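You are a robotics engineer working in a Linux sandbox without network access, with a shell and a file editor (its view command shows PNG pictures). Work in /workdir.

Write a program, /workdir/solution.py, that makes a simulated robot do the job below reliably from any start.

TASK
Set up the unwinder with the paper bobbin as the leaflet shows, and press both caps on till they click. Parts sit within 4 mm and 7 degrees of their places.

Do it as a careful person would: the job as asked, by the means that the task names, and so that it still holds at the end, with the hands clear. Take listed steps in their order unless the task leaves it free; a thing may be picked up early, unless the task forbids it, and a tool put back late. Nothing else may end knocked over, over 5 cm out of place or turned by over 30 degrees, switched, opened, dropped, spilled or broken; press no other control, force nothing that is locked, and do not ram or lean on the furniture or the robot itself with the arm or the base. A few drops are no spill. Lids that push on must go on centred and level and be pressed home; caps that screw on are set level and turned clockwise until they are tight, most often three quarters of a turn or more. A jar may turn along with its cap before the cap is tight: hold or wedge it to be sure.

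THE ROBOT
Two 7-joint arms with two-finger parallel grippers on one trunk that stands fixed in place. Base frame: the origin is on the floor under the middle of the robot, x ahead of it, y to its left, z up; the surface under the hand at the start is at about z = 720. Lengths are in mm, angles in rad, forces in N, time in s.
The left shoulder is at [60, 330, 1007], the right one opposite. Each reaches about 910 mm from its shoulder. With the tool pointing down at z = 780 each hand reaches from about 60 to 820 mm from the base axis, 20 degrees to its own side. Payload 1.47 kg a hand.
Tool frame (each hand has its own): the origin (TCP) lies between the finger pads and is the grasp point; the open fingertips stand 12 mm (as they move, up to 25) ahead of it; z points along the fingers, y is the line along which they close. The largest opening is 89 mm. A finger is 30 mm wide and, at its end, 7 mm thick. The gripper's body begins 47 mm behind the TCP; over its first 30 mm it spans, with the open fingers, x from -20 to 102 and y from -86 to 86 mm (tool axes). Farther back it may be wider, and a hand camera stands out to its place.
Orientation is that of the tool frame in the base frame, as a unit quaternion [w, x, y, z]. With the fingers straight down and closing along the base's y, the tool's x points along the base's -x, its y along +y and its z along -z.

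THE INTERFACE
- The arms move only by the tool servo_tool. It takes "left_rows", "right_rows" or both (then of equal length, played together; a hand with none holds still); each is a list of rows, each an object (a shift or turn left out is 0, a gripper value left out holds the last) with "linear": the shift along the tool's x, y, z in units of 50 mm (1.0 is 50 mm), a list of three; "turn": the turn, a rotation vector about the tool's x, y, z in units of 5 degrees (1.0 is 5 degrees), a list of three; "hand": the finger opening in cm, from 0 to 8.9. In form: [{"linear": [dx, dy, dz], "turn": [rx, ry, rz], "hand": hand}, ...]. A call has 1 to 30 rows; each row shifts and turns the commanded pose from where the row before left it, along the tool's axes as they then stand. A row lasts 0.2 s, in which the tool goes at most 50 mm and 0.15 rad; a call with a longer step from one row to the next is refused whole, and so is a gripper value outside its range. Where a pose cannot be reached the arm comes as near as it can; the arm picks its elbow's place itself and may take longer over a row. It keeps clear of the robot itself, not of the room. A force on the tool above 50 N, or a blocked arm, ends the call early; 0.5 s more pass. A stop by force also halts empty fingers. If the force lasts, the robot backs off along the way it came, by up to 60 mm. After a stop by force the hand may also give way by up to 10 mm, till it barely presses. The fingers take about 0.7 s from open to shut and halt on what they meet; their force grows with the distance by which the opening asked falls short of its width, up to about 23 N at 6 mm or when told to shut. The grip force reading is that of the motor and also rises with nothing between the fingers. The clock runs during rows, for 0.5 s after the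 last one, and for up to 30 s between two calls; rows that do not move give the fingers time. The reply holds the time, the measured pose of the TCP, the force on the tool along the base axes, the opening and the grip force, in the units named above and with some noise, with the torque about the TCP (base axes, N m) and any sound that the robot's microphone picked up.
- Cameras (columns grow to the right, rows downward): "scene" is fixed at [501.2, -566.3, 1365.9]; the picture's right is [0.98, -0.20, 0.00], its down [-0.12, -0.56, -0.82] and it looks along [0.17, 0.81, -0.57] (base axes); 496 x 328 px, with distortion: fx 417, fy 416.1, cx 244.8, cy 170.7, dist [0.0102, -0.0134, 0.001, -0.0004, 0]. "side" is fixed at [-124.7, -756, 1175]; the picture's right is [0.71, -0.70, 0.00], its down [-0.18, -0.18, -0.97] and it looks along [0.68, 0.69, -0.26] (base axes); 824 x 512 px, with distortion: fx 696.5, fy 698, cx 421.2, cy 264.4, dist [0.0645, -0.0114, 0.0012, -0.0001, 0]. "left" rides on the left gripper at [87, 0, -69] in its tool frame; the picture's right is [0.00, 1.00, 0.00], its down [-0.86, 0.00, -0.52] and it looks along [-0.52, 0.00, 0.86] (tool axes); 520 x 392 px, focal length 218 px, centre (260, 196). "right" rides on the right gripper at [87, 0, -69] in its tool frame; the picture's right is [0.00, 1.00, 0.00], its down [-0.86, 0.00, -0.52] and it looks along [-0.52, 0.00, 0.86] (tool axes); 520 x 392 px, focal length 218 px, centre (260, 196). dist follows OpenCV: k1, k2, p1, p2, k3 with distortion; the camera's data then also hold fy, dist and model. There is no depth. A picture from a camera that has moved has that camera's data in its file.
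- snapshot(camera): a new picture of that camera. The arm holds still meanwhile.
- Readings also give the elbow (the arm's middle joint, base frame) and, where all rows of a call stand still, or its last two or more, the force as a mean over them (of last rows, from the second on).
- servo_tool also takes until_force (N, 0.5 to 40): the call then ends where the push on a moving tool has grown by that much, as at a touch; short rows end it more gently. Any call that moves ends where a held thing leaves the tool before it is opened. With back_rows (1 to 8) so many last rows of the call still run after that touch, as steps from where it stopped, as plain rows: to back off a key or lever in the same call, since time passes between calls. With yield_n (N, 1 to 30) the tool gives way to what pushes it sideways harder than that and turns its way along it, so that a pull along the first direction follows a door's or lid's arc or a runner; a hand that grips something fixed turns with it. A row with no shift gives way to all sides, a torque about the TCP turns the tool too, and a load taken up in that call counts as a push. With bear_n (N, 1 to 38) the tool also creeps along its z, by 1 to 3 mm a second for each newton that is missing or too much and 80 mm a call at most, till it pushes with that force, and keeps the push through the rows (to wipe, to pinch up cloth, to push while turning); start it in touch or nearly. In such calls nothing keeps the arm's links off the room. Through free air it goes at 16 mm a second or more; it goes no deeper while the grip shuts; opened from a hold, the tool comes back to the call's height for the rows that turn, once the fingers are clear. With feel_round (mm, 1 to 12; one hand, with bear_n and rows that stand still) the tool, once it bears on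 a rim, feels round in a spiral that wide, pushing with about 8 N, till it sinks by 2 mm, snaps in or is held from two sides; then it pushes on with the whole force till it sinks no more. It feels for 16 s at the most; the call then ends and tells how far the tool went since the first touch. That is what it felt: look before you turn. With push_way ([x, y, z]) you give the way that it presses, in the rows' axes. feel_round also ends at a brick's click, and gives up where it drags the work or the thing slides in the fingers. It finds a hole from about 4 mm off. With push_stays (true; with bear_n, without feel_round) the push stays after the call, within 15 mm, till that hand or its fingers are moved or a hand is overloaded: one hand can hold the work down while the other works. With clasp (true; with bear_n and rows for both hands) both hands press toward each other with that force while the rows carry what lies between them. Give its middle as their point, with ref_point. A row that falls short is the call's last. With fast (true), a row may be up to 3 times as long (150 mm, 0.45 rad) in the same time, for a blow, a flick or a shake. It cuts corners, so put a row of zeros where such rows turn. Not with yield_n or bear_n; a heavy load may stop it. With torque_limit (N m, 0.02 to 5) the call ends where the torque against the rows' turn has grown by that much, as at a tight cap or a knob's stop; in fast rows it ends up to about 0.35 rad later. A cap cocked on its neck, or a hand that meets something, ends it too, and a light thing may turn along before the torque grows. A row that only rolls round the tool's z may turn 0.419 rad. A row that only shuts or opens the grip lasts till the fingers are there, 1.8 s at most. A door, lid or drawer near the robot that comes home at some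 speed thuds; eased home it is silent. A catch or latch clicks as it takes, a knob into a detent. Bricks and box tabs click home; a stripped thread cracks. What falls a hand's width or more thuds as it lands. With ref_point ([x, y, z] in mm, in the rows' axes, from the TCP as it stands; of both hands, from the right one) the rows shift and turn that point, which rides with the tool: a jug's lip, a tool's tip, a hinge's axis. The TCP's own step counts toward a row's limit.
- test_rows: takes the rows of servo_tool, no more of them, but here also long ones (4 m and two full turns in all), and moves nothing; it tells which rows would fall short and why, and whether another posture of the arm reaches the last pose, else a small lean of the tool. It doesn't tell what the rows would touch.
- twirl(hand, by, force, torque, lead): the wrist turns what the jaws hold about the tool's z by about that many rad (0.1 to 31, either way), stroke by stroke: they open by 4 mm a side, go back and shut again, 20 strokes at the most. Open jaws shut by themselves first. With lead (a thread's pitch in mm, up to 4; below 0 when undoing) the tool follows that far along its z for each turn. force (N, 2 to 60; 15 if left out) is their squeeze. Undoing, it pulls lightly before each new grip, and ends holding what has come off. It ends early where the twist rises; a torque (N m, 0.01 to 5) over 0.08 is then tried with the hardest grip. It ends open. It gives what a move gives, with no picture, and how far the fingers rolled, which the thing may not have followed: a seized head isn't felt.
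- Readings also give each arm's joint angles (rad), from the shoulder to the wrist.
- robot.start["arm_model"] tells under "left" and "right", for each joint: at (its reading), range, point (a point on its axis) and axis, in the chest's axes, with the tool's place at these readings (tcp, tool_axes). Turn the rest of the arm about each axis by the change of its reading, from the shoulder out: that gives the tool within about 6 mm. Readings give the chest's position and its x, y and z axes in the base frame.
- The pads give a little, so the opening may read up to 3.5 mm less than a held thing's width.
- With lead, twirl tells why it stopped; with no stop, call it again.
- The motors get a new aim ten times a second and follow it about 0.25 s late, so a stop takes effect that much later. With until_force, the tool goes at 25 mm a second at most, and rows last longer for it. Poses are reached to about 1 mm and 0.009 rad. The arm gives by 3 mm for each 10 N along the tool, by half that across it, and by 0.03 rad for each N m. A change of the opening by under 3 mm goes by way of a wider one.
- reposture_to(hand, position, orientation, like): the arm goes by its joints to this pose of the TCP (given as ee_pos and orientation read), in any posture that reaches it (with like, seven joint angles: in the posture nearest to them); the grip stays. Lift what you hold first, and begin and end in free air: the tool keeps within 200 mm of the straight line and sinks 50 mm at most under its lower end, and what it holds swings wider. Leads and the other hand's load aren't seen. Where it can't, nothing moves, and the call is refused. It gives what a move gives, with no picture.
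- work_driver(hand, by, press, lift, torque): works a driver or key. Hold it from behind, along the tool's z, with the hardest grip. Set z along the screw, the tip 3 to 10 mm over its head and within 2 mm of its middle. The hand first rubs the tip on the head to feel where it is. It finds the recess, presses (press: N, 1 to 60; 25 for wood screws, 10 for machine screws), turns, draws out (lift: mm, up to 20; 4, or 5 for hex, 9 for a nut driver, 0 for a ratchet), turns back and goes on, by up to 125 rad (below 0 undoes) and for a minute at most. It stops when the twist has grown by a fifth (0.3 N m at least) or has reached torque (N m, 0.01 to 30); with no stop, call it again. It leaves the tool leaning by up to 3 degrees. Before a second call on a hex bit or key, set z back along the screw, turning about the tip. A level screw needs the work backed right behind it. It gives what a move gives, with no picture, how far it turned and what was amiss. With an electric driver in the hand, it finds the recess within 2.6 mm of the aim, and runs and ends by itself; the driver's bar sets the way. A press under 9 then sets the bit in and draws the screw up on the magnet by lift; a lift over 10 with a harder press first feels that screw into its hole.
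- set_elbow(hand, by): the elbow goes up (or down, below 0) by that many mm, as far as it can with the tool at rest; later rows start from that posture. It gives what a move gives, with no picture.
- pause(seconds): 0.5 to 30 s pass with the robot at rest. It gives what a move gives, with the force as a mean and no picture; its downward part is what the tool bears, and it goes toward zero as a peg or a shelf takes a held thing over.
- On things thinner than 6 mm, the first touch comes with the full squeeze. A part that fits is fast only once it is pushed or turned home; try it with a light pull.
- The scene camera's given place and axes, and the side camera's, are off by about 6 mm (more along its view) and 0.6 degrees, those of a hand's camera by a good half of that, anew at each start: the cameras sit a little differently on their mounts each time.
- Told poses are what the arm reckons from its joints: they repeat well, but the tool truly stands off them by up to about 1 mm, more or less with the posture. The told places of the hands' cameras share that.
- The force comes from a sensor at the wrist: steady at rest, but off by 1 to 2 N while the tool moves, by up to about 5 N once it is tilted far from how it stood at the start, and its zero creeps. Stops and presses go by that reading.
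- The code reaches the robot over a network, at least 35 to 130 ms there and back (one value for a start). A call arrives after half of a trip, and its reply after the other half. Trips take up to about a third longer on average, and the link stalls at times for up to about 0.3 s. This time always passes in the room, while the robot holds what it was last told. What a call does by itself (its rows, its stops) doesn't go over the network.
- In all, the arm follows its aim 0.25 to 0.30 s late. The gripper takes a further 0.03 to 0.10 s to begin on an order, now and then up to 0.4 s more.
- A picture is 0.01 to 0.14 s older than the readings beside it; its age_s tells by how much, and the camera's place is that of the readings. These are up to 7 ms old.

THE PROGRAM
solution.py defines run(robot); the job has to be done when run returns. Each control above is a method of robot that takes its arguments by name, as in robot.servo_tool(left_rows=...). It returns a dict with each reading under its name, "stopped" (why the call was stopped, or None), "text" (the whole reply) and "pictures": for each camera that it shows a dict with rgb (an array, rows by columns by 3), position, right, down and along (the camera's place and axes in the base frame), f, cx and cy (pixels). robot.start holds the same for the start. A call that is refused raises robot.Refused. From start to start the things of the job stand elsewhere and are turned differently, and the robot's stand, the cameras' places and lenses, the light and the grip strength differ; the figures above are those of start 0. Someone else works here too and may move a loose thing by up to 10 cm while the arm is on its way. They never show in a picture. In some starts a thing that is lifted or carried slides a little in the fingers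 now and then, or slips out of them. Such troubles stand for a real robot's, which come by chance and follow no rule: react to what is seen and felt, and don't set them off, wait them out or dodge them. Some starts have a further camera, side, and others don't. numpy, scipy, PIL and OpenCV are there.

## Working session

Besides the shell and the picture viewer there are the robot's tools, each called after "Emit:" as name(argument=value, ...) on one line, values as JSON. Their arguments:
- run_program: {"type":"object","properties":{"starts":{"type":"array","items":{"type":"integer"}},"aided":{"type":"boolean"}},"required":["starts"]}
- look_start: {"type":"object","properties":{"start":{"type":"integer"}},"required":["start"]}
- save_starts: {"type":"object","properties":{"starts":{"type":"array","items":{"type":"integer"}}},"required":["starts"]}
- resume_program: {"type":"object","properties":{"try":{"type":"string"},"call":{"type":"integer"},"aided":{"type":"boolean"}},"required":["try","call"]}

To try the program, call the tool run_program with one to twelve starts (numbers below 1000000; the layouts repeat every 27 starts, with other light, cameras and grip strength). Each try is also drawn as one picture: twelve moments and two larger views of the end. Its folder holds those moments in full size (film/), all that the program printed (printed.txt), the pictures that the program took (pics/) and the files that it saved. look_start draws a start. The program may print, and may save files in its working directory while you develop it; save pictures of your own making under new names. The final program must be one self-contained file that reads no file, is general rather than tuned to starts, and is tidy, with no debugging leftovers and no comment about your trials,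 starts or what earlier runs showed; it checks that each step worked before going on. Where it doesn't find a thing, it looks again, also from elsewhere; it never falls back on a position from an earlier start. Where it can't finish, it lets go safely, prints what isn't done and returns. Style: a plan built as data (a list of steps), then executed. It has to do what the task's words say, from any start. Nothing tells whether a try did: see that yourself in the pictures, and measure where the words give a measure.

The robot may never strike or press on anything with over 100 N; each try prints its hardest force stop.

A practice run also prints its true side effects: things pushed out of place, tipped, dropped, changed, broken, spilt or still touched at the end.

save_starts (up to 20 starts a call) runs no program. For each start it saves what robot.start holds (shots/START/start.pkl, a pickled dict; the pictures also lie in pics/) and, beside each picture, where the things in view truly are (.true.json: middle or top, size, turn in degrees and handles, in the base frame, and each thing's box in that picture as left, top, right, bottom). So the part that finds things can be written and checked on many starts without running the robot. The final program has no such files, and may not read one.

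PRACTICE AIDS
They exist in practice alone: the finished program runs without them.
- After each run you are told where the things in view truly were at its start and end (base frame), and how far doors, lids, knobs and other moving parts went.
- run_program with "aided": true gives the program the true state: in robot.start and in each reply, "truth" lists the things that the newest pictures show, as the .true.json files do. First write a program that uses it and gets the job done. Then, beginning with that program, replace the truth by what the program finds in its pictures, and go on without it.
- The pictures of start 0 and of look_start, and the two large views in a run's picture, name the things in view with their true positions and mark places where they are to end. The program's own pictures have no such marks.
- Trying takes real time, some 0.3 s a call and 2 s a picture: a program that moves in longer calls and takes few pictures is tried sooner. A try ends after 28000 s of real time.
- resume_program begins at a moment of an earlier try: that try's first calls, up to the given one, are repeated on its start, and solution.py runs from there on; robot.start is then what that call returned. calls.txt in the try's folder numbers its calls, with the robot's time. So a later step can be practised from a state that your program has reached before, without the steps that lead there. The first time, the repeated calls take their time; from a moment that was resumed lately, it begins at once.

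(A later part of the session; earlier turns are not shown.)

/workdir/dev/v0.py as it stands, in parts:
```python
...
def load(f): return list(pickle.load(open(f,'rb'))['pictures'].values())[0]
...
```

Emit:
run_program(starts=[3,24,23,2,14,16,17,19,20,22], aided=true)

```text
start 3: the program ran to its end; ended at 549 s after 308 calls; force stops 0; side effects: none; picture: runs/016_start3/film.png
truly, at the start (base frame, mm): brake disc middle [665.0, 323.0, 752.0], turned 173.0 degrees; side flange middle [763.0, 347.0, 787.0], turned 173.0 degrees; wooden hub middle [687.0, -227.0, 746.0], turned -112.0 degrees; paper bobbin middle [816.0, -219.0, 777.0], turned -112.0 degrees; side flange middle [755.0, 278.0, 787.0], turned 173.0 degrees; guide roller middle [610.0, 330.0, 740.0], turned 173.0 degrees; axle cap middle [750.0, -302.0, 742.0], turned 87.0 degrees; pin cap middle [685.0, -308.0, 738.0], turned -41.0 degrees
truly, at the end (base frame, mm): brake disc middle [705.0, 51.0, 824.0], turned 0.0 degrees; side flange middle [705.0, -12.0, 825.0], turned 180.0 degrees; wooden hub middle [705.0, 15.0, 825.0], turned 0.0 degrees; paper bobbin middle [705.0, 16.0, 823.0], turned 180.0 degrees; side flange middle [705.0, 42.0, 825.0], turned 180.0 degrees; guide roller middle [613.0, 15.0, 782.0], turned 0.0 degrees; axle cap middle [705.0, -28.0, 825.0], turned 0.0 degrees; pin cap middle [613.0, -25.0, 782.0], turned 0.0 degrees
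truly, parts that move: brown mailer left inner wall turns from 90 (shut) to 0 (open) degrees: 0 at the start, 0 to 0 on the way, 0 at the end; brown mailer left wall top turns from 90 (shut) to 0 (open) degrees: 0 at the start, 0 to 0 on the way, 0 at the end; brown mailer left outer wall turns from 90 (shut) to 0 (open) degrees: -0 at the start, -0 to -0 on the way, -0 at the end
axle cap: it is not between the fingers

start 24: the program ran to its end; ended at 745 s after 410 calls; force stops 0; side effects: none; picture: runs/016_start24/film.png
truly, at the start (base frame, mm): brake disc middle [628.0, 253.0, 752.0], turned -167.0 degrees; side flange middle [713.0, 308.0, 787.0], turned -167.0 degrees; wooden hub middle [602.0, -137.0, 746.0], turned -100.0 degrees; paper bobbin middle [727.0, -100.0, 777.0], turned -100.0 degrees; side flange middle [729.0, 240.0, 787.0], turned -167.0 degrees; guide roller middle [575.0, 240.0, 740.0], turned -167.0 degrees; axle cap middle [680.0, -196.0, 742.0], turned 100.0 degrees; pin cap middle [618.0, -216.0, 738.0], turned -29.0 degrees; bobbin cradle middle [685.0, -146.0, 730.0], turned -72.0 degrees
truly, at the end (base frame, mm): brake disc middle [705.0, 51.0, 824.0], turned 180.0 degrees; side flange middle [705.0, -12.0, 825.0], turned -180.0 degrees; wooden hub middle [705.0, 15.0, 824.0], turned 0.0 degrees; paper bobbin middle [705.0, 16.0, 823.0], turned 0.0 degrees; side flange middle [705.0, 42.0, 825.0], turned -180.0 degrees; guide roller middle [613.0, 15.0, 782.0], turned 0.0 degrees; axle cap middle [705.0, -28.0, 825.0], turned 0.0 degrees; pin cap middle [625.0, -2.0, 731.0], turned 85.0 degrees; flange rack middle [672.0, 263.0, 739.0], turned -77.0 degrees
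pin cap: it slipped out of the fingers
pin cap: the right arm did not get where it was sent
pin cap: it slipped out of the fingers
Stopped: the pin cap lies where no hand can take it. Not put on: pin cap.

start 23: the program ran to its end; ended at 575 s after 326 calls; force stops 0; side effects: none; picture: runs/016_start23/film.png
truly, at the start (base frame, mm): brake disc middle [661.0, 404.0, 752.0], turned -154.0 degrees; side flange middle [731.0, 477.0, 787.0], turned -154.0 degrees; wooden hub middle [586.0, -46.0, 746.0], turned -132.0 degrees; paper bobbin middle [711.0, -83.0, 777.0], turned -132.0 degrees; side flange middle [762.0, 414.0, 787.0], turned -154.0 degrees; guide roller middle [611.0, 380.0, 740.0], turned -154.0 degrees; axle cap middle [620.0, -138.0, 742.0], turned 67.0 degrees; pin cap middle [557.0, -121.0, 738.0], turned -61.0 degrees; bobbin cradle middle [651.0, -98.0, 730.0], turned -104.0 degrees; flange rack middle [701.0, 423.0, 739.0], turned -64.0 degrees
truly, at the end (base frame, mm): brake disc middle [705.0, 201.0, 825.0], turned 0.0 degrees; side flange middle [705.0, 138.0, 824.0], turned 180.0 degrees; wooden hub middle [705.0, 165.0, 824.0], turned 0.0 degrees; paper bobbin middle [705.0, 166.0, 823.0], turned 0.0 degrees; side flange middle [705.0, 192.0, 825.0], turned -180.0 degrees; guide roller middle [613.0, 165.0, 782.0], turned 0.0 degrees; axle cap middle [705.0, 122.0, 825.0], turned 0.0 degrees; pin cap middle [613.0, 125.0, 782.0], turned 0.0 degrees; orange packet middle [655.0, -400.0, 728.0], turned -6.0 degrees

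start 2: the program ran to its end; ended at 671 s after 362 calls; force stops 0; side effects: none; picture: runs/016_start2/film.png
truly, at the start (base frame, mm): brake disc middle [693.0, 383.0, 752.0], turned 152.0 degrees; side flange middle [793.0, 369.0, 787.0], turned 152.0 degrees; wooden hub middle [661.0, -64.0, 746.0], turned -113.0 degrees; paper bobbin middle [791.0, -57.0, 777.0], turned -113.0 degrees; side flange middle [760.0, 307.0, 787.0], turned 152.0 degrees; guide roller middle [644.0, 408.0, 740.0], turned 152.0 degrees; axle cap middle [724.0, -139.0, 742.0], turned 87.0 degrees; pin cap middle [659.0, -144.0, 738.0], turned -42.0 degrees
truly, at the end (base frame, mm): brake disc middle [705.0, 101.0, 824.0], turned 180.0 degrees; side flange middle [705.0, 38.0, 825.0], turned 180.0 degrees; wooden hub middle [705.0, 65.0, 825.0], turned 0.0 degrees; paper bobbin middle [705.0, 66.0, 823.0], turned 0.0 degrees; side flange middle [705.0, 92.0, 825.0], turned 0.0 degrees; guide roller middle [613.0, 65.0, 782.0], turned 0.0 degrees; axle cap middle [705.0, 22.0, 825.0], turned 0.0 degrees; pin cap middle [613.0, 25.0, 782.0], turned 0.0 degrees
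brake disc: it slipped out of the fingers
guide roller: it slipped out of the fingers

start 14: the program ran to its end; ended at 589 s after 335 calls; force stops 0; side effects: none; picture: runs/016_start14/film.png
truly, at the start (base frame, mm): brake disc middle [661.0, 474.0, 752.0], turned 180.0 degrees; side flange middle [756.0, 508.0, 787.0], turned 180.0 degrees; wooden hub middle [591.0, -30.0, 746.0], turned -116.0 degrees; paper bobbin middle [721.0, -29.0, 777.0], turned -116.0 degrees; side flange middle [756.0, 438.0, 787.0], turned 180.0 degrees; guide roller middle [606.0, 474.0, 740.0], turned 180.0 degrees; axle cap middle [650.0, -109.0, 742.0], turned 84.0 degrees; pin cap middle [585.0, -111.0, 738.0], turned -44.0 degrees; brown mailer left front ear middle [566.0, -547.0, 721.0], turned to -0.0 degrees (shut 90.0, open 0.0); brown mailer front wall middle [565.0, -650.0, 721.0], turned to 0.0 degrees (shut 90.0, open 0.0); brown mailer left wall top middle [645.0, -508.0, 721.0], turned to 0.0 degrees (shut 90.0, open 0.0); brown mailer left inner wall middle [645.0, -478.0, 721.0], turned to 0.0 degrees (shut 90.0, open 0.0); brown mailer left outer wall middle [645.0, -539.0, 721.0], turned to -0.0 degrees (shut 90.0, open 0.0); brown mailer middle [645.0, -650.0, 721.0], turned -90.0 degrees; orange packet middle [655.0, -350.0, 728.0], turned -6.0 degrees; flange rack middle [706.0, 473.0, 739.0], turned -90.0 degrees
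truly, at the end (base frame, mm): brake disc middle [705.0, 251.0, 825.0], turned -179.0 degrees; side flange middle [705.0, 188.0, 825.0], turned 180.0 degrees; wooden hub middle [705.0, 215.0, 825.0], turned 0.0 degrees; paper bobbin middle [705.0, 216.0, 823.0], turned 0.0 degrees; side flange middle [705.0, 242.0, 825.0], turned 0.0 degrees; guide roller middle [613.0, 215.0, 782.0], turned 0.0 degrees; axle cap middle [705.0, 172.0, 825.0], turned 0.0 degrees; pin cap middle [613.0, 175.0, 782.0], turned 0.0 degrees; orange packet middle [655.0, -350.0, 728.0], turned -6.0 degrees; brown mailer left front ear middle [566.0, -547.0, 721.0], turned to -0.0 degrees (shut 90.0, open 0.0); brown mailer left inner wall middle [645.0, -478.0, 721.0], turned to 0.0 degrees (shut 90.0, open 0.0)
truly, parts that move: brown mailer left front ear turns from 90 (shut) to 0 (open) degrees: -0 at the start, -0 to -0 on the way, -0 at the end; brown mailer front wall turns from 90 (shut) to 0 (open) degrees: 0 at the start, 0 to 0 on the way, 0 at the end; brown mailer left wall top turns from 90 (shut) to 0 (open) degrees: 0 at the start, 0 to 0 on the way, 0 at the end; brown mailer left inner wall turns from 90 (shut) to 0 (open) degrees: 0 at the start, 0 to 0 on the way, 0 at the end; brown mailer left outer wall turns from 90 (shut) to 0 (open) degrees: -0 at the start, -0 to -0 on the way, -0 at the end; brown mailer left back ear turns from 90 (shut) to 0 (open) degrees: 0 at the start, 0 to 0 on the way, 0 at the end; brown mailer left lid wing turns from 90 (shut) to 0 (open) degrees: 0 at the start, 0 to 0 on the way, 0 at the end
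axle cap: it is not between the fingers
axle cap: the fingers met something on their way to it
axle cap: the fingers met something on their way to it

start 16: the program ran to its end; ended at 612 s after 351 calls; force stops 0; side effects: none; picture: runs/016_start16/film.png
truly, at the start (base frame, mm): brake disc middle [679.0, 304.0, 752.0], turned 156.0 degrees; side flange middle [780.0, 297.0, 787.0], turned 156.0 degrees; wooden hub middle [650.0, -82.0, 746.0], turned -138.0 degrees; paper bobbin middle [771.0, -130.0, 777.0], turned -138.0 degrees; side flange middle [751.0, 233.0, 787.0], turned 156.0 degrees; guide roller middle [629.0, 326.0, 740.0], turned 156.0 degrees; axle cap middle [675.0, -177.0, 742.0], turned 62.0 degrees; pin cap middle [614.0, -154.0, 738.0], turned -67.0 degrees; bobbin cradle middle [709.0, -140.0, 730.0], turned -109.0 degrees
truly, at the end (base frame, mm): brake disc middle [705.0, 51.0, 825.0], turned 0.0 degrees; side flange middle [705.0, -12.0, 824.0], turned 180.0 degrees; wooden hub middle [705.0, 15.0, 825.0], turned 0.0 degrees; paper bobbin middle [705.0, 15.0, 823.0], turned 0.0 degrees; side flange middle [705.0, 42.0, 825.0], turned -180.0 degrees; guide roller middle [613.0, 15.0, 782.0], turned 0.0 degrees; axle cap middle [705.0, -28.0, 825.0], turned 0.0 degrees; pin cap middle [613.0, -25.0, 782.0], turned 0.0 degrees
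side flange: it slipped out of the fingers
side flange: it is not between the fingers

start 17: the program ran to its end; ended at 335 s after 188 calls; force stops 0; side effects: unw hub on the floor; picture: runs/016_start17/film.png
truly, at the start (base frame, mm): brake disc middle [715.0, 367.0, 752.0], turned 156.0 degrees; side flange middle [816.0, 361.0, 787.0], turned 156.0 degrees; wooden hub middle [594.0, -117.0, 746.0], turned -88.0 degrees; paper bobbin middle [709.0, -56.0, 777.0], turned -88.0 degrees; side flange middle [788.0, 297.0, 787.0], turned 156.0 degrees; guide roller middle [665.0, 389.0, 740.0], turned 156.0 degrees; axle cap middle [683.0, -160.0, 742.0], turned 111.0 degrees; pin cap middle [626.0, -191.0, 738.0], turned -17.0 degrees; bobbin cradle middle [677.0, -110.0, 730.0], turned -60.0 degrees
truly, at the end (base frame, mm): brake disc middle [705.0, 151.0, 825.0], turned 179.0 degrees; side flange middle [816.0, 361.0, 787.0], turned -128.0 degrees; wooden hub middle [421.0, -26.0, 18.0], turned -151.0 degrees; paper bobbin middle [709.0, -56.0, 777.0], turned -97.0 degrees; side flange middle [705.0, 141.0, 825.0], turned 4.0 degrees; guide roller middle [665.0, 389.0, 740.0], turned -129.0 degrees; axle cap middle [683.0, -160.0, 742.0], turned 113.0 degrees; pin cap middle [626.0, -191.0, 739.0], turned -46.0 degrees; orange packet middle [655.0, -450.0, 728.0], turned -6.0 degrees
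truly, parts that move: brown mailer left inner wall turns from 90 (shut) to 0 (open) degrees: 0 at the start, 0 to 0 on the way, 0 at the end; brown mailer left wall top turns from 90 (shut) to 0 (open) degrees: 0 at the start, 0 to 0 on the way, 0 at the end; brown mailer left outer wall turns from 90 (shut) to 0 (open) degrees: -0 at the start, -0 to -0 on the way, -0 at the end; brown mailer left front ear turns from 90 (shut) to 0 (open) degrees: -0 at the start, -0 to -0 on the way, -0 at the end; brown mailer left back ear turns from 90 (shut) to 0 (open) degrees: 0 at the start, 0 to 0 on the way, 0 at the end
Stopped: the wooden hub was not found. Not put on: wooden hub, paper bobbin, side flange, axle cap, guide roller, pin cap.

start 19: the program ran to its end; ended at 465 s after 263 calls; force stops 0; side effects: none; picture: runs/016_start19/film.png
truly, at the start (base frame, mm): brake disc middle [697.0, 461.0, 752.0], turned -179.0 degrees; side flange middle [791.0, 498.0, 787.0], turned -179.0 degrees; wooden hub middle [614.0, 54.0, 746.0], turned -143.0 degrees; paper bobbin middle [730.0, -5.0, 777.0], turned -143.0 degrees; side flange middle [792.0, 428.0, 787.0], turned -179.0 degrees; guide roller middle [642.0, 460.0, 740.0], turned -179.0 degrees; axle cap middle [630.0, -43.0, 742.0], turned 56.0 degrees; pin cap middle [571.0, -14.0, 738.0], turned -72.0 degrees; bobbin cradle middle [667.0, -9.0, 730.0], turned -115.0 degrees
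truly, at the end (base frame, mm): brake disc middle [705.0, 201.0, 825.0], turned 180.0 degrees; side flange middle [705.0, 138.0, 825.0], turned 0.0 degrees; wooden hub middle [705.0, 165.0, 824.0], turned 0.0 degrees; paper bobbin middle [705.0, 166.0, 823.0], turned 0.0 degrees; side flange middle [705.0, 192.0, 825.0], turned 0.0 degrees; guide roller middle [613.0, 165.0, 782.0], turned 0.0 degrees; axle cap middle [705.0, 122.0, 825.0], turned 0.0 degrees; pin cap middle [613.0, 125.0, 782.0], turned 0.0 degrees; orange packet middle [655.0, -400.0, 728.0], turned -6.0 degrees
truly, parts that move: brown mailer left inner wall turns from 90 (shut) to 0 (open) degrees: 0 at the start, 0 to 0 on the way, 0 at the end

start 20: the program ran to its end; ended at 464 s after 267 calls; force stops 0; side effects: none; picture: runs/016_start20/film.png
truly, at the start (base frame, mm): brake disc middle [615.0, 432.0, 752.0], turned -178.0 degrees; side flange middle [709.0, 470.0, 787.0], turned -178.0 degrees; wooden hub middle [616.0, 38.0, 746.0], turned -140.0 degrees; paper bobbin middle [735.0, -14.0, 777.0], turned -140.0 degrees; side flange middle [711.0, 400.0, 787.0], turned -178.0 degrees; guide roller middle [560.0, 430.0, 740.0], turned -178.0 degrees; axle cap middle [637.0, -57.0, 742.0], turned 60.0 degrees; pin cap middle [577.0, -33.0, 738.0], turned -69.0 degrees
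truly, at the end (base frame, mm): brake disc middle [705.0, 201.0, 824.0], turned 0.0 degrees; side flange middle [705.0, 138.0, 825.0], turned 180.0 degrees; wooden hub middle [705.0, 165.0, 825.0], turned 0.0 degrees; paper bobbin middle [705.0, 166.0, 824.0], turned 0.0 degrees; side flange middle [705.0, 192.0, 825.0], turned -180.0 degrees; guide roller middle [613.0, 165.0, 782.0], turned 0.0 degrees; axle cap middle [705.0, 122.0, 825.0], turned 0.0 degrees; pin cap middle [613.0, 125.0, 782.0], turned 0.0 degrees; orange packet middle [655.0, -400.0, 728.0], turned -6.0 degrees; flange rack middle [660.0, 433.0, 739.0], turned -88.0 degrees

start 22: the program ran to its end; ended at 535 s after 294 calls; force stops 0; side effects: none; picture: runs/016_start22/film.png
truly, at the start (base frame, mm): brake disc middle [650.0, 365.0, 752.0], turned 177.0 degrees; side flange middle [747.0, 396.0, 787.0], turned 177.0 degrees; wooden hub middle [664.0, 6.0, 746.0], turned -116.0 degrees; paper bobbin middle [794.0, 6.0, 777.0], turned -116.0 degrees; side flange middle [743.0, 326.0, 787.0], turned 177.0 degrees; guide roller middle [595.0, 368.0, 740.0], turned 177.0 degrees; axle cap middle [722.0, -73.0, 742.0], turned 84.0 degrees; pin cap middle [657.0, -75.0, 738.0], turned -45.0 degrees; flange rack middle [695.0, 363.0, 739.0], turned -93.0 degrees
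truly, at the end (base frame, mm): brake disc middle [705.0, 201.0, 824.0], turned 0.0 degrees; side flange middle [705.0, 138.0, 825.0], turned 180.0 degrees; wooden hub middle [705.0, 165.0, 824.0], turned 0.0 degrees; paper bobbin middle [705.0, 166.0, 823.0], turned 0.0 degrees; side flange middle [705.0, 192.0, 825.0], turned 0.0 degrees; guide roller middle [613.0, 165.0, 782.0], turned 0.0 degrees; axle cap middle [705.0, 122.0, 825.0], turned 180.0 degrees; pin cap middle [613.0, 125.0, 782.0], turned 0.0 degrees; orange packet middle [655.0, -400.0, 728.0], turned -6.0 degrees
axle cap: it is no longer where it was seen
```

```bash
cd /workdir && W=170 dev/lg 016_start17 | grep -v "cand\|route\|stand" | sed -n 17,50p; echo; W=190 dev/lg 016_start24 | grep -v "route\|stand" | awk '$1>440'
```

```text
 156.6 enter -74.2 [0. 0. 0.] 5 8.87 [-0.5 -0.6 -0.2]
 162.6 slide side flange 6 -0.95 [-0.1 -1.1 -0.6]
 167.2 seated side flange [-0.2 -0.5 -0.2] [ 0.  -0.  -0.8] 0.84
 181.0 hover wooden hub right [ -0.   -0.  -59.9] 35 [ 594.9 -117.5  745.7   30.3   -0. ] [-0.2 -0.3 -0. ] [-0.  -0.   0.2] 0.44 true [-0.6  0.9  0.3]
 189.7 gripped 35.1 35.9 [-0.  -0.3 -1.3]
 193.3 in hand [0.1 0.  0.3] [10.7 -0.   0.5] 0.07 true [ -0.  -29.8  -0.5]
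 201.8 in hand [  0.4   0.  -13.2] [ 5.2 -0.   0.2] 0.24 true [ -0.1 -30.9  -0.9]
 207.7 enter -84.8 [0. 0. 0.] 5 7.64 [ 0.4 -0.9 -0.2]
 211.6 enter -74.2 [0. 0. 0.] 5 8.74 [ 0.3 -0.8 -0.5]
 213.8 slide wooden hub 6 -37.96 [ 0.3 -1.7 -0.5]
 215.3 slide wooden hub 9 -37.3 [ 0.  -1.7 -0.3]
 220.2 slide wooden hub 12 6.89 [-0.5 -1.9  0.5]
 221.3    . r [691.7 124.1 847.2] F [ 0.1 -1.6 -0.2] w 42.0  heard: thud
 225.4    . r [657.4 118.5 896.1] F [-0.1 -1.1 -0.3] w 42.0  heard: thud, thud
 225.4 seated wooden hub [0.  6.3 0. ] [0.2 0.  0. ] 0.01
 231.4 seated wooden hub [0.2 6.5 0.1] [-14.3   0.    0.6] 0.0
 236.8 seated wooden hub [  0.1 -63.5   0. ] [-14.1   0.    0.5] 0.02
 263.5 examine wooden hub 3 [766.6 305.2 737.9  39.9   0. ] 0.05 true [-477.5  -32.5 -719.9] 90 
 329.3 GIVE UP the wooden hub was not found

 440.2 hover guide roller left [ -0.   -0.  -77.1] 25 [574.2 239.7 740.   13.   -0. ] [-0.6  0.6  0.1] [-0.  -0.   0.1] 0.86 true [0.9 0.1 0. ]
 448.0 gripped 23.6 24.2 [-0.  -0.2 -0. ]
 451.5 in hand [0.2 0.  0.4] [-0.5 -0.   0.4] 0.89 true [1.2 1.  0.1]
 460.7 in hand [0.3 0.  0.5] [-0.3 -0.   0.4] 0.91 true [0.8 1.  0. ]
 466.0 enter -82.4 [0. 0. 0.] 5 7.79 [-0.7  1.8 -1.5]
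 469.8 enter -72.2 [0. 0. 0.] 5 8.34 [-0.9  1.9 -1.6]
 475.7 slide guide roller 6 -0.6 [-0.4  1.3 -1.8]
 480.9 seated guide roller [-0.1 -0.8  0.2] [-0.4 -0.  -0.2] 0.88
 492.9 hover pin cap right [ -0.   -0.  -71.6] 25 [ 618.  -215.8  738.3   17.     0. ] [ 0.5  0.1 -0. ] [ 0.  -0.  -1.3] 0.74 true [-0.  -0.2  0.7]
 492.9 hollow [0.064, 0.015]
 500.7 gripped 20.4 21.0 [ 0.5  0.1 -0.5]
 504.2 in hand [ 0.1  0.  -0.3] [-0.  0. -0.] 0.52 true [-0.2 -0.4 -0.2]
 507.4    . r [604.9 -75.3 801.8] F [-2.6  1.3 -1. ] w 0.0 stopped in row 10 (right hand): the held thing left the tool; the commanded pose is now the measured one 
 508.6 TROUBLE it slipped out of the fingers
 510.7 seated pin cap [ 0. -0.  0.] [0. 0. 0.] 0.0
 517.0 seated pin cap [0.1 0.1 0. ] [14.   0.  -0.1] 0.0
 523.4 seated pin cap [-0.  -0.3 -0. ] [-0. -0.  0.] 0.0
 528.7   cand pin cap (([ 636.5, -151.5,  731.4, -141.2,   86. ]), 0.78)
 555.0 examine pin cap 4 [ 636.7 -153.4  735.8 -114.2   90. ] 0.73 true [-0.4  0.2  0.3] 180 [0.45, 0.24, 0.29, 0.27]
 567.7 spots -300 39 8
 573.1 hover pin cap right [ -2.6 -34.9  -4.2] 0.0 [ 636.9 -153.6  735.8    0.2  -90. ] [ 0.2 -0.2  0. ] [-0.  0. -0.] 0.79 true [ 0.6 -0.2 -0.1]
 573.1 hollow [0.371, 0.443]
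 580.9 gripped 20.7 21.0 [ 0.4  0.1 -0.5]
 587.6 not arrived [-19.9  38.7  30.3] [ -5.5 -14.4  28.1]
 589.5 TROUBLE the right arm did not get where it was sent
 591.6    . r [ 625.5 -172.3  805.7] F [-2.8  2.6 -0.5] w 0.0 stopped in row 8 (right hand): the held thing left the tool; the commanded pose is now the measured one 
 594.8 seated pin cap [0.2 9.1 0.1] [-0.  -0.   0.1] 0.01
 602.6 seated pin cap [-0.  -0.2 -0. ] [14. -0.  0.] 0.0
 609.0 seated pin cap [-0.   0.1 -0. ] [-0.   0.   0.1] 0.0
 614.4   cand pin cap (([ 786.2, -122. ,  734.5,   20.8,    0. ]), 0.77)
 625.4 examine pin cap 2 [ 784.  -124.7  738.6 -164.8    6.1] 0.44 true [-0.5 -1.6  0.6] 90 [0.12, 0.0]
 633.9 spots -300 39 6
 639.8 hover pin cap right [ -0.4 -20.9  16.3] 0.0 [ 783.7 -123.6  738.3   16.8    0. ] [-0.3  1.2 -0.3] [6.1 0.1 1.6] 0.69 true [0.5 0.4 0.7]
 639.8 hollow [-0.001, 0.0]
 647.6 gripped 16.0 16 [ 0.1  0.3 -0.3]
 654.3 in hand [ -8.2  -0.2 -20.2] [ 0.  0. -0.] 0.3 true [-0.3  0.6 -0.1]
 659.6 down [ 0.4  0.  -6.1] [-1.5  0.5 -0.8]
 672.7 hover pin cap right [-0. -0. 90.] 25 [ 711.  -266.4  730.5   24.7   -0. ] [20.6 -2.3  0. ] [ 0.   0.  24.7] 0.66 true [-0.1 -0.3  0.5]
 672.7 hollow [0.0, 0.007]
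 680.7 hover pin cap right [ -0.   -0.  114.7] 25 [ 711.  -266.3  730.5 -155.1    0. ] [-0.  0. -0.] [0.  0.  0.2] 0.73 true [-0.1 -0.3  0.5]
 680.7 hollow [0.001, 0.009]
 688.8 gripped 20.4 21.0 [ 0.2 -0.1 -0.3]
 692.3 in hand [ 0.2 -0.  -0.2] [-0.   0.  -0.1] 0.78 true [-0.2 -0.4 -0.3]
 699.3    . r [618.9 -80.5 803.5] F [-1.6  1.5 -0.6] w 0.0 stopped in row 28 (right hand): the held thing left the tool; the commanded pose is now the measured one 
 700.5 TROUBLE it slipped out of the fingers
 702.5 seated pin cap [ 0. -0.  0.] [0. 0. 0.] 0.0
 709.5 seated pin cap [ 0.1 -2.   0. ] [-0.1  0.  -0. ] 0.15
 715.9 seated pin cap [ 0.  -2.6 -0. ] [14.  0. -0.] 0.0
 722.7   cand pin cap (([625.3,  -4.5, 734.5,  87.3,   0. ]), 0.8)
 736.0 examine pin cap 2 [624.6  -3.  730.5  86.6   0. ] 0.41 true [ 1.  -0.3  0.5] 90 [0.0, 0.01]
 736.0 GIVE UP the pin cap lies where no hand can take it
```

```bash
cd /workdir && for r in 016_start3 016_start2 016_start14 016_start16 016_start22; do echo == $r; W=190 dev/lg $r | grep -v "route\|stand\|seated.* 0\.[01][0-9]*$" | grep -B2 -A3 "TROUBLE" | grep -v "^--" | cut -c1-170; done; awk '$1>=580 && $1<=593' runs/016_start24/log.txt | cut -c1-150
```

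```text
== 016_start3
 339.7 hollow [0.051, 0.018]
 347.8 gripped 0.0 30.0 [ 0.6  0.2 -0.4]
 347.8 TROUBLE it is not between the fingers
 366.7   cand axle cap (([ 741.5, -233.5,  739.7, -176. ,    8. ]), 0.78)
 391.3 examine axle cap 4 [ 740.3 -232.3  742.8    4.6    0. ] 0.73 true [-0.4 -0.7  0.2] 90 [0.0, 0.03, -0.0, 0.09]
 402.6 hover axle cap right [  0.    0.  -85.4] 25 [ 740.2 -231.8  742.8    5.1    0. ] [-0.1  0.5 -0. ] [-0.  -0.   0.5] 0.53 true [-0.3 -1.2  0.2]
== 016_start2
  78.0 in hand [-0.4 -0.  -0.8] [0.4 0.  0.1] 0.87 true [ 0.2 -0.  -0.4]
  85.8    . l [691.   10.1 871. ] F [ 0.2 -0.7  0.6] w 0.0 stopped in row 25 (left hand): the held thing left the tool; the commanded pose is now the measured one heard: 
  87.1 TROUBLE it slipped out of the fingers
 107.8   cand brake disc (([707. ,   9.1, 747.9,   0.8,  -0. ]), 0.27) (([609. , 114.6, 747.9,  81. ,   0. ]), 0.0) (([ 726.4,  130. ,  742.8, -117. ,   50. ]), 0.0)
 134.1 examine brake disc 4 [706.8   8.3 743.9  -0.1  -0. ] 0.58 true [-0.8 -0.3  0.1] 90 
 148.3 hover brake disc left [ -0.1 -25.   -0.1] 25 [706.6   8.2 743.9  -0.4   0. ] [-0.2 -0.1  0. ] [-0.1  0.  -0.2] 0.54 true [-0.5 -0.2  0.4]
 503.8 in hand [0.  0.  0.1] [-0.4 -0.  -0.2] 0.86 true [-0.2 -0.1  0.1]
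 509.6    . l [624.  190.3 899.2] F [-0.9 -2.7  0.5] w 0.0 stopped in row 15 (left hand): the held thing left the tool; the commanded pose is now the measured one heard: 
 510.9 TROUBLE it slipped out of the fingers
 534.8   cand guide roller (([700.6, 233.9, 746.5, 159.3,  27.4]), 0.8)
 561.0 examine guide roller 4 [701.4 235.1 732.1 159.5   0. ] 0.87 true [ 0.3  0.2 -0.1] 90 
 572.9 hover guide roller left [-0.   0.  69.5] 25 [701.4 235.  732.1 159.4  -0. ] [ 0.1 -0.1 -0. ] [-0.  0. -0.] 0.65 true [ 0.4  0.2 -0.1]
== 016_start14
 354.1 hollow [0.061, 0.018]
 362.4 gripped 0.0 30.0 [0.  0.1 0.1]
 362.4 TROUBLE it is not between the fingers
 380.8   cand axle cap (([654.8, -42.8, 740.4, 171.5,   8.6]), 0.82)
 405.4 examine axle cap 4 [655.4 -41.5 742.8  -6.4   0. ] 0.77 true [-0.5  0.5  0.2] 90 [-0.0, 0.02, 0.0, 0.09]
 417.1 hover axle cap right [  0.   -0.  -96.4] 45 [655.3 -40.3 742.8  -7.8   0. ] [-0.2  1.3  0. ] [-0.   0.  -1.5] 0.68 true [-0.2 -0.7  0.2]
 417.1 hollow [0.057, 0.019]
 424.8 TROUBLE the fingers met something on their way to it
 434.1 hover axle cap right [  5.   -0.7 -97.8] 35 [655.3 -40.3 742.8  -6.3   0. ] [ 0.1 -0.  -0. ] [0.  0.  1.5] 0.69 true [-0.3 -0.7  0.2]
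 434.1 hollow [0.065, 0.032]
 443.1 TROUBLE the fingers met something on their way to it
 459.4 hover axle cap left [ -0.9  -8.  -96.3] 25 [656.  -40.9 742.8  -4.    0. ] [ 0.7 -0.6  0. ] [0.3 0.  2.3] 0.77 true [ 0.  -0.1  0.2]
 459.4 hollow [0.018, 0.018]
 467.8 gripped 28.9 30.0 [-0.2 -0.3 -0.3]
== 016_start16
 285.4 in hand [-0.1 -0.3 -0.3] [0.2 0.  0.4] 0.73 true [-0.7 -0.2 -0.5]
 289.1    . l [ 750.4  260.7 1015. ] F [ 0.3 -1.8  0.5] w 0.0 stopped in row 10 (left hand): the held thing left the tool; the commanded pose is now the measured one 
 290.3 TROUBLE it slipped out of the fingers
 305.3   cand side flange (([777.3, 261. , 783.9,  19.6,  -0. ]), 0.08) (([670.2,  38.7, 783.9,  -0.9,  -0. ]), 0.02) (([726.4,  47.2, 783.9,  -5. ,   0. ]), 0.0)
 311.6   cand side flange (([781. , 298. , 783.9, -24.5,   0. ]), 0.59) (([844.2, 275. , 783.9, -16.9,  -0. ]), 0.17)
 333.6 examine side flange 4 [778.  297.7 787.9 -24.3  -0. ] 0.66 true [-0.1  0.2  0.1] 90 
 359.0 in hand [ 0.  -0.1  0.4] [-0.1 -0.   0.2] 0.84 true [-0.3  0.3  0.6]
 367.0    . l [682.5 -39.5 889.5] F [ 0.2 -0.1  0.4] w 0.0  heard: thud
 367.0 TROUBLE it is not between the fingers
 367.8    . l [682.6 -39.6 889.6] F [ 0.2 -0.1  0.5] w 0.0 stopped in row 1 (left hand): the held thing left the tool; the commanded pose is now the measured one 
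 382.9   cand side flange (([852.5, -41.2, 783.9,  -0.8,   0. ]), 0.46) (([670.7,  38.4, 783.9,  -0.3,  -0. ]), 0.02) (([726.4,  47.2, 783.9,  -5. ,   0. ]), 0.0)
 408.7 examine side flange 4 [852.6 -41.  780.2  -0.4   0. ] 0.87 true [ 0.4 -0.  -0.2] 90 
== 016_start22
 348.1 hover axle cap right [ 10.    0.1 -89.4] 25 [722.1 -69.9 735.    9.9  -0. ] [ 1.7  3.5 -7.8] [0.  0.  9.3] 0.0 true [14.9 62.3  8. ]
 348.1 hollow [-0.063, 0.044]
 348.1 TROUBLE it is no longer where it was seen
 366.6   cand axle cap (([724.6,  -5.3, 740.1,   7.9,  12.1]), 0.8)
 385.6 examine axle cap 3 [724.7  -6.7 742.8   6.    0. ] 0.66 true [1.4 0.5 0.2] 90 [-0.0, 0.02, -0.0]
 397.3 hover axle cap right [  1.6 -14.9 -84. ] 35 [725.2  -5.5 742.8   5.6   0. ] [ 0.5  1.2 -0. ] [-0.1  0.  -0.3] 0.65 true [ 0.8 -0.6  0. ]
 580.9    . r [ 624.4 -152.8  759.1] F [-2.3  0.3 -1.4] w 20.7 j [ 0.3  0.8  0.4  1.9  1.5 -0.5 -1.1]  
 580.9 gripped 20.7 21.0 [ 0.4  0.1 -0.5]
 582.7    . r [ 624.5 -152.5  774.3] F [-2.4  0.6 -1.1] w 20.7 j [ 0.2  0.7  0.4  1.9  1.6 -0.6 -1.2]  
 584.3    . r [ 624.3 -152.7  803.7] F [-2.2  0.7 -1.2] w 20.7 j [ 0.2  0.7  0.4  1.8  1.7 -0.6 -1.4]  
 584.3 route 0.72 52.66
 587.6    . r [ 670.4 -243.   807.6] F [-1.5  1.  -0.2] w 20.4 j [-0.2  1.4  1.   0.4  2.5 -1.3 -1.9]  
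 587.6 not arrived [-19.9  38.7  30.3] [ -5.5 -14.4  28.1]
 589.5    . r [ 630.2 -210.2  818.5] F [-2.3  0.6 -0.7] w 20.4 j [-0.4  0.8  0.8  1.6  2.4 -0.6 -1.8]  
 589.5 TROUBLE the right arm did not get where it was sent
 589.5 route 0.0 45.02
 591.6    . r [ 625.5 -172.3  805.7] F [-2.8  2.6 -0.5] w 0.0 j [ 0.   0.7  0.5  1.8  2.  -0.5 -1.6] stopped in row 8 (right hand): the held thing lef
 592.8    . r [ 626.3 -172.3  806.5] F [-2.2  0.6 -1. ] w 0.0 j [ 0.   0.7  0.5  1.7  2.  -0.5 -1.6]  
```

```bash
cd /workdir && cat > dev/st.py <<'E'
# statistics over logs: st.py 016
import sys,glob,re,collections,numpy as np
Q=collections.defaultdict(list); E=collections.Counter()
for f in sorted(g for a in sys.argv[1:] for g in glob.glob(f'/workdir/runs/{a}*/log.txt')):
    part=None;k=0
    for l in open(f):
        m=re.match(r'\s*[\d.]+ hover (\w+ \w+) .*\] ([\d.]+) true',l)
        if m: part=m.group(1);k=0;Q[part,'hover'].append(float(m.group(2)))
        m=re.match(r'\s*[\d.]+ in hand .*\] ([\d.]+) true',l)
        if m: k+=1;Q[part,'hand%d'%k].append(float(m.group(1)))
        m=re.match(r'\s*[\d.]+ enter (\S+) \[([^\]]*)\] (\d+) (\S+)',l)
        if m and float(m.group(4))>4.5: E[part,m.group(1),round(float(np.linalg.norm([float(a) for a in m.group(2).split()]))),m.group(3)]+=1
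        m=re.match(r'\s*[\d.]+ seated (\w+ \w+) .*\] ([\d.]+)$',l)
        if m and float(m.group(2))>.3: Q[m.group(1),'seated'].append(float(m.group(2)))
for k in sorted(Q): print(k,len(Q[k]),np.sort(Q[k])[:5],np.median(Q[k]).round(2))
for k in sorted(E): print(k,E[k])
E
python3 dev/st.py 015 016; grep -h "not arrived" runs/016*/log.txt | cut -c1-90
```

```text
('axle cap', 'hand1') 16 [0.65 0.78 0.79 0.79 0.81] 0.84
('axle cap', 'hand2') 16 [0.41 0.45 0.46 0.55 0.55] 0.59
('axle cap', 'hover') 23 [0.   0.   0.41 0.46 0.46] 0.59
('axle cap', 'seated') 16 [0.39 0.58 0.63 0.72 0.72] 0.74
('brake disc', 'hand1') 21 [0.71 0.74 0.75 0.76 0.76] 0.84
('brake disc', 'hand2') 18 [0.71 0.73 0.75 0.75 0.77] 0.84
('brake disc', 'hover') 23 [0.46 0.47 0.47 0.49 0.5 ] 0.55
('brake disc', 'seated') 18 [0.58 0.62 0.62 0.62 0.64] 0.67
('guide roller', 'hand1') 17 [0.77 0.79 0.8  0.82 0.83] 0.88
('guide roller', 'hand2') 16 [0.73 0.83 0.86 0.87 0.89] 0.9
('guide roller', 'hover') 17 [0.65 0.7  0.78 0.79 0.81] 0.84
('guide roller', 'seated') 16 [0.86 0.87 0.88 0.88 0.89] 0.9
('paper bobbin', 'hand1') 20 [0.38 0.38 0.42 0.5  0.51] 0.68
('paper bobbin', 'hand2') 17 [0.66 0.69 0.73 0.74 0.74] 0.79
('paper bobbin', 'hover') 20 [0.21 0.29 0.35 0.38 0.45] 0.6
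('paper bobbin', 'seated') 35 [0.31 0.47 0.5  0.53 0.54] 0.81
('pin cap', 'hand1') 19 [0.3  0.52 0.56 0.65 0.66] 0.7
('pin cap', 'hand2') 15 [0.61 0.65 0.66 0.66 0.67] 0.72
('pin cap', 'hand3') 1 [0.64] 0.64
('pin cap', 'hover') 23 [0.36 0.44 0.53 0.55 0.57] 0.64
('pin cap', 'seated') 14 [0.45 0.65 0.66 0.71 0.72] 0.75
('side flange', 'hand1') 38 [0.7  0.71 0.73 0.73 0.73] 0.8
('side flange', 'hand2') 35 [0.81 0.81 0.83 0.85 0.85] 0.89
('side flange', 'hover') 39 [0.48 0.48 0.49 0.5  0.51] 0.63
('side flange', 'seated') 49 [0.41 0.49 0.49 0.52 0.56] 0.86
('wooden hub', 'hand1') 25 [0.07 0.5  0.62 0.64 0.66] 0.74
('wooden hub', 'hand2') 25 [0.24 0.75 0.76 0.77 0.77] 0.8
('wooden hub', 'hand3') 7 [0.54 0.56 0.6  0.62 0.62] 0.62
('wooden hub', 'hover') 25 [0.23 0.26 0.31 0.31 0.33] 0.43
('wooden hub', 'seated') 17 [0.64 0.75 0.79 0.79 0.8 ] 0.82
('axle cap', '-84.8', 0, '5') 7
('axle cap', '-84.8', 0, '9') 1
('axle cap', '-84.8', 2, '5') 1
('brake disc', '-74.2', 0, '5') 8
('brake disc', '-74.2', 0, '9') 1
('brake disc', '-74.2', 2, '5') 1
('brake disc', '-84.8', 0, '5') 10
('guide roller', '-72.2', 0, '5') 7
('guide roller', '-72.2', 0, '9') 1
('guide roller', '-72.2', 2, '5') 1
('guide roller', '-82.4', 0, '5') 9
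('paper bobbin', '-63.0', 0, '5') 9
('pin cap', '-82.4', 0, '5') 7
('pin cap', '-82.4', 2, '5') 1
('side flange', '-74.2', 0, '5') 9
('side flange', '-74.2', 0, '9') 1
('side flange', '-84.8', 0, '5') 19
('wooden hub', '-74.2', 0, '5') 6
('wooden hub', '-74.2', 0, '9') 1
('wooden hub', '-74.2', 2, '5') 2
('wooden hub', '-74.2', 5, '9') 1
('wooden hub', '-84.8', 0, '5') 10
 324.4 not arrived [ 0.3 -2.4  2.2] [ 0.1  0.  -0.1]
 583.5 not arrived [-2.1 -1.5  0.1] [-0.3  0.4 -0.2]
 449.5 not arrived [ 0.8 -2.2  1.5] [ 0.  -0.1 -0.1]
 300.9 not arrived [-0.8 -2.2  1. ] [ 0.1 -0.  -0.2]
 222.1 not arrived [-1.5  0.7  2.1] [-0.  -0.  -0.1]
 229.8 not arrived [-1.9  0.2 -2.1] [ 0.4  0.3 -0. ]
 236.2 not arrived [-2.4  0.7 -1.1] [ 0.5  0.2 -0.1]
 241.9 not arrived [-3.   1.5  1.8] [0.2 0.5 0. ]
 382.3 not arrived [-0.5 -1.9  2. ] [ 0.2 -0.  -0.3]
 368.4 not arrived [-0.1 -2.8  1.4] [ 0.3  0.  -0. ]
 587.6 not arrived [-19.9  38.7  30.3] [ -5.5 -14.4  28.1]
 309.3 not arrived [-0.6 -1.9  1.8] [ 0.3 -0.3 -0.1]
```

```bash
cd /workdir && python3 - <<'E'
import glob,re,numpy as np
for f in sorted(glob.glob('runs/01[56]*/log.txt')):
    r=[]
    for l in open(f):
        m=re.match(r'\s*([\d.]+)\s+\. (\w) \[([^\]]*)\].* j \[([^\]]*)\]',l)
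        if m: r.append((float(m.group(1)),m.group(2),np.array(m.group(3).split(),float),np.array(m.group(4).split(),float)))
    bad=[x for x in r if x[3][5]<0.15]
    print(f[5:16],len(bad),[(x[0],x[1],x[2].round().tolist(),x[3][4:].tolist()) for x in bad[:1]+bad[-1:]])
E
awk '$1>=417 && $1<=444' runs/016_start14/log.txt | cut -c1-150; python3 -c "
import pickle,glob
d=pickle.load(open('/workdir/shots/0/start.pkl','rb'));print(d['arm_model']['right']['range'])"
```

```text
015_start0/ 1 [(33.3, 'r', [610.0, 62.0, 890.0], [-0.2, -0.6, 0.3]), (33.3, 'r', [610.0, 62.0, 890.0], [-0.2, -0.6, 0.3])]
015_start11 11 [(31.4, 'r', [609.0, 111.0, 890.0], [-0.2, -0.5, 0.5]), (511.8, 'l', [568.0, 160.0, 846.0], [-1.3, 0.1, -0.0])]
015_start13 31 [(35.3, 'r', [610.0, 12.0, 890.0], [-0.2, -0.7, 0.2]), (559.9, 'r', [644.0, -7.0, 980.0], [0.0, -0.0, 0.7])]
015_start2/ 16 [(35.0, 'r', [610.0, 11.0, 890.0], [-0.2, -0.7, 0.2]), (605.0, 'r', [644.0, -8.0, 980.0], [-0.0, -0.0, 0.8])]
015_start23 14 [(32.2, 'r', [610.0, 112.0, 890.0], [-0.2, -0.5, 0.5]), (818.7, 'l', [568.0, 154.0, 846.0], [-1.2, 0.0, -0.1])]
015_start24 13 [(31.7, 'r', [609.0, -39.0, 890.0], [-0.2, -0.7, -0.0]), (802.5, 'r', [574.0, -176.0, 840.0], [-1.0, 0.1, 1.2])]
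015_start25 11 [(31.0, 'r', [609.0, 112.0, 890.0], [-0.2, -0.5, 0.5]), (602.1, 'l', [568.0, 154.0, 846.0], [-1.3, 0.1, -0.1])]
015_start3/ 1 [(33.0, 'r', [609.0, -38.0, 890.0], [-0.2, -0.7, -0.0]), (33.0, 'r', [609.0, -38.0, 890.0], [-0.2, -0.7, -0.0])]
016_start14 22 [(34.2, 'r', [609.0, 161.0, 890.0], [-0.3, -0.5, 0.7]), (536.8, 'l', [568.0, 204.0, 846.0], [-1.4, -0.0, -0.0])]
016_start16 7 [(32.5, 'r', [610.0, -39.0, 890.0], [-0.2, -0.7, -0.0]), (416.6, 'r', [755.0, -114.0, 980.0], [-0.1, -0.4, 0.6])]
016_start17 4 [(34.8, 'r', [609.0, 61.0, 891.0], [-0.2, -0.6, 0.3]), (233.8, 'r', [644.0, 85.0, 980.0], [-0.2, 0.1, 1.0])]
016_start19 8 [(31.6, 'r', [609.0, 112.0, 890.0], [-0.2, -0.5, 0.5]), (414.1, 'l', [566.0, 153.0, 846.0], [-1.3, 0.1, 0.0])]
016_start2/ 8 [(35.3, 'r', [610.0, 12.0, 890.0], [-0.2, -0.7, 0.2]), (550.1, 'l', [612.0, 233.0, 980.0], [0.6, -0.6, -0.3])]
016_start20 12 [(30.9, 'r', [609.0, 112.0, 890.0], [-0.2, -0.5, 0.5]), (412.9, 'l', [566.0, 154.0, 848.0], [-1.2, 0.1, -0.1])]
016_start22 20 [(35.1, 'r', [610.0, 111.0, 890.0], [-0.2, -0.5, 0.5]), (481.2, 'l', [569.0, 154.0, 846.0], [-1.2, 0.1, -0.1])]
016_start23 13 [(33.9, 'r', [610.0, 112.0, 890.0], [-0.2, -0.5, 0.5]), (510.0, 'l', [568.0, 154.0, 844.0], [-1.3, 0.0, -0.0])]
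016_start24 28 [(33.5, 'r', [609.0, -39.0, 890.0], [-0.2, -0.7, -0.0]), (711.6, 'r', [528.0, -66.0, 980.0], [-0.1, -0.1, 0.8])]
016_start3/ 7 [(34.4, 'r', [610.0, -38.0, 890.0], [-0.2, -0.7, -0.0]), (386.8, 'r', [653.0, -233.0, 980.0], [0.6, -0.6, -0.3])]
 417.1    . r [654.4 -51.4 827.2] F [ 0.2  0.6 -0.1] w 42.1 j [ 0.5  0.8 -0.1  1.3  0.1  1.1  2.1]  
 417.1    view 50
 417.1 hover axle cap right [  0.   -0.  -96.4] 45 [655.3 -40.3 742.8  -7.8   0. ] [-0.2  1.3  0. ] [-0.   0.  -1.5] 0.68 true [-0.2 -0.7  0.2]
 417.1 hollow [0.057, 0.019]
 419.0    . r [654.  -49.5 802.2] F [ 0.2  0.7 -0.1] w 42.1 j [ 0.5  0.8 -0.1  1.3  0.1  1.   2.1]  
 422.8    . r [655.7 -49.8 763.7] F [-0.3  0.6  1.4] w 42.1 j [ 0.5  0.9 -0.1  1.3  0.1  0.9  2.1] FELT e row's line, as far along as the tool got 
 424.8    . r [655.4 -50.3 813.8] F [ 0.2  0.8 -0.2] w 42.1 j [ 0.5  0.8 -0.1  1.3  0.1  1.   2.1]  
 424.8 TROUBLE the fingers met something on their way to it
 426.7    . r [655.3 -50.8 853.7] F [0.1 0.8 0. ] w 42.1 j [ 0.5  0.8 -0.2  1.3  0.1  1.1  2.1]  
 428.9    . r [655.6 -50.7 979.8] F [ 0.1  1.  -0.4] w 42.1 j [ 0.5  0.7 -0.2  1.   0.1  1.4  2.1]  
 430.3    . r [ 649.3 -121.6  979.8] F [0.  0.9 0.2] w 42.1 j [0.2 0.4 0.  1.5 0.5 1.2 1.7]  
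 432.1    . r [ 649.4 -122.1  844.2] F [-0.2  1.   0.4] w 42.1 j [0.2 0.6 0.  1.7 0.5 0.9 1.6]  
 432.1    view 51
 434.1    . r [652.8 -58.4 828.4] F [ 0.1  0.7 -0.2] w 42.1 j [ 0.5  0.7 -0.1  1.4  0.2  1.   2. ]  
 434.1    view 52
 434.1 hover axle cap right [  5.   -0.7 -97.8] 35 [655.3 -40.3 742.8  -6.3   0. ] [ 0.1 -0.  -0. ] [0.  0.  1.5] 0.69 true [-0.3 -0.7  0.2]
 434.1 hollow [0.065, 0.032]
 435.9    . r [653.6 -56.4 803.6] F [ 0.3  0.8 -0.3] w 42.1 j [ 0.5  0.8 -0.1  1.4  0.2  0.9  2. ]  
 439.9    . r [655.4 -52.4 762.4] F [-0.5 -0.5  3.5] w 42.4 j [ 0.5  0.9 -0.1  1.4  0.2  0.8  2. ]  
 440.9    . r [655.1 -52.3 762.6] F [-1.2  0.5  0.9] w 42.1 j [ 0.5  0.8 -0.1  1.4  0.2  0.8  2. ]  
 443.1    . r [654.1 -57.1 812.3] F [ 0.1  0.6 -0.3] w 42.1 j [ 0.5  0.8 -0.1  1.4  0.2  0.9  2. ]  
 443.1 TROUBLE the fingers met something on their way to it
[[-3.05433, 3.05433], [-2.02458, 2.05949], [-3.05433, 3.05433], [-0.05236, 3.15905], [-3.05433, 3.05433], [-1.65806, 3.10669], [-3.05433, 3.05433]]
```

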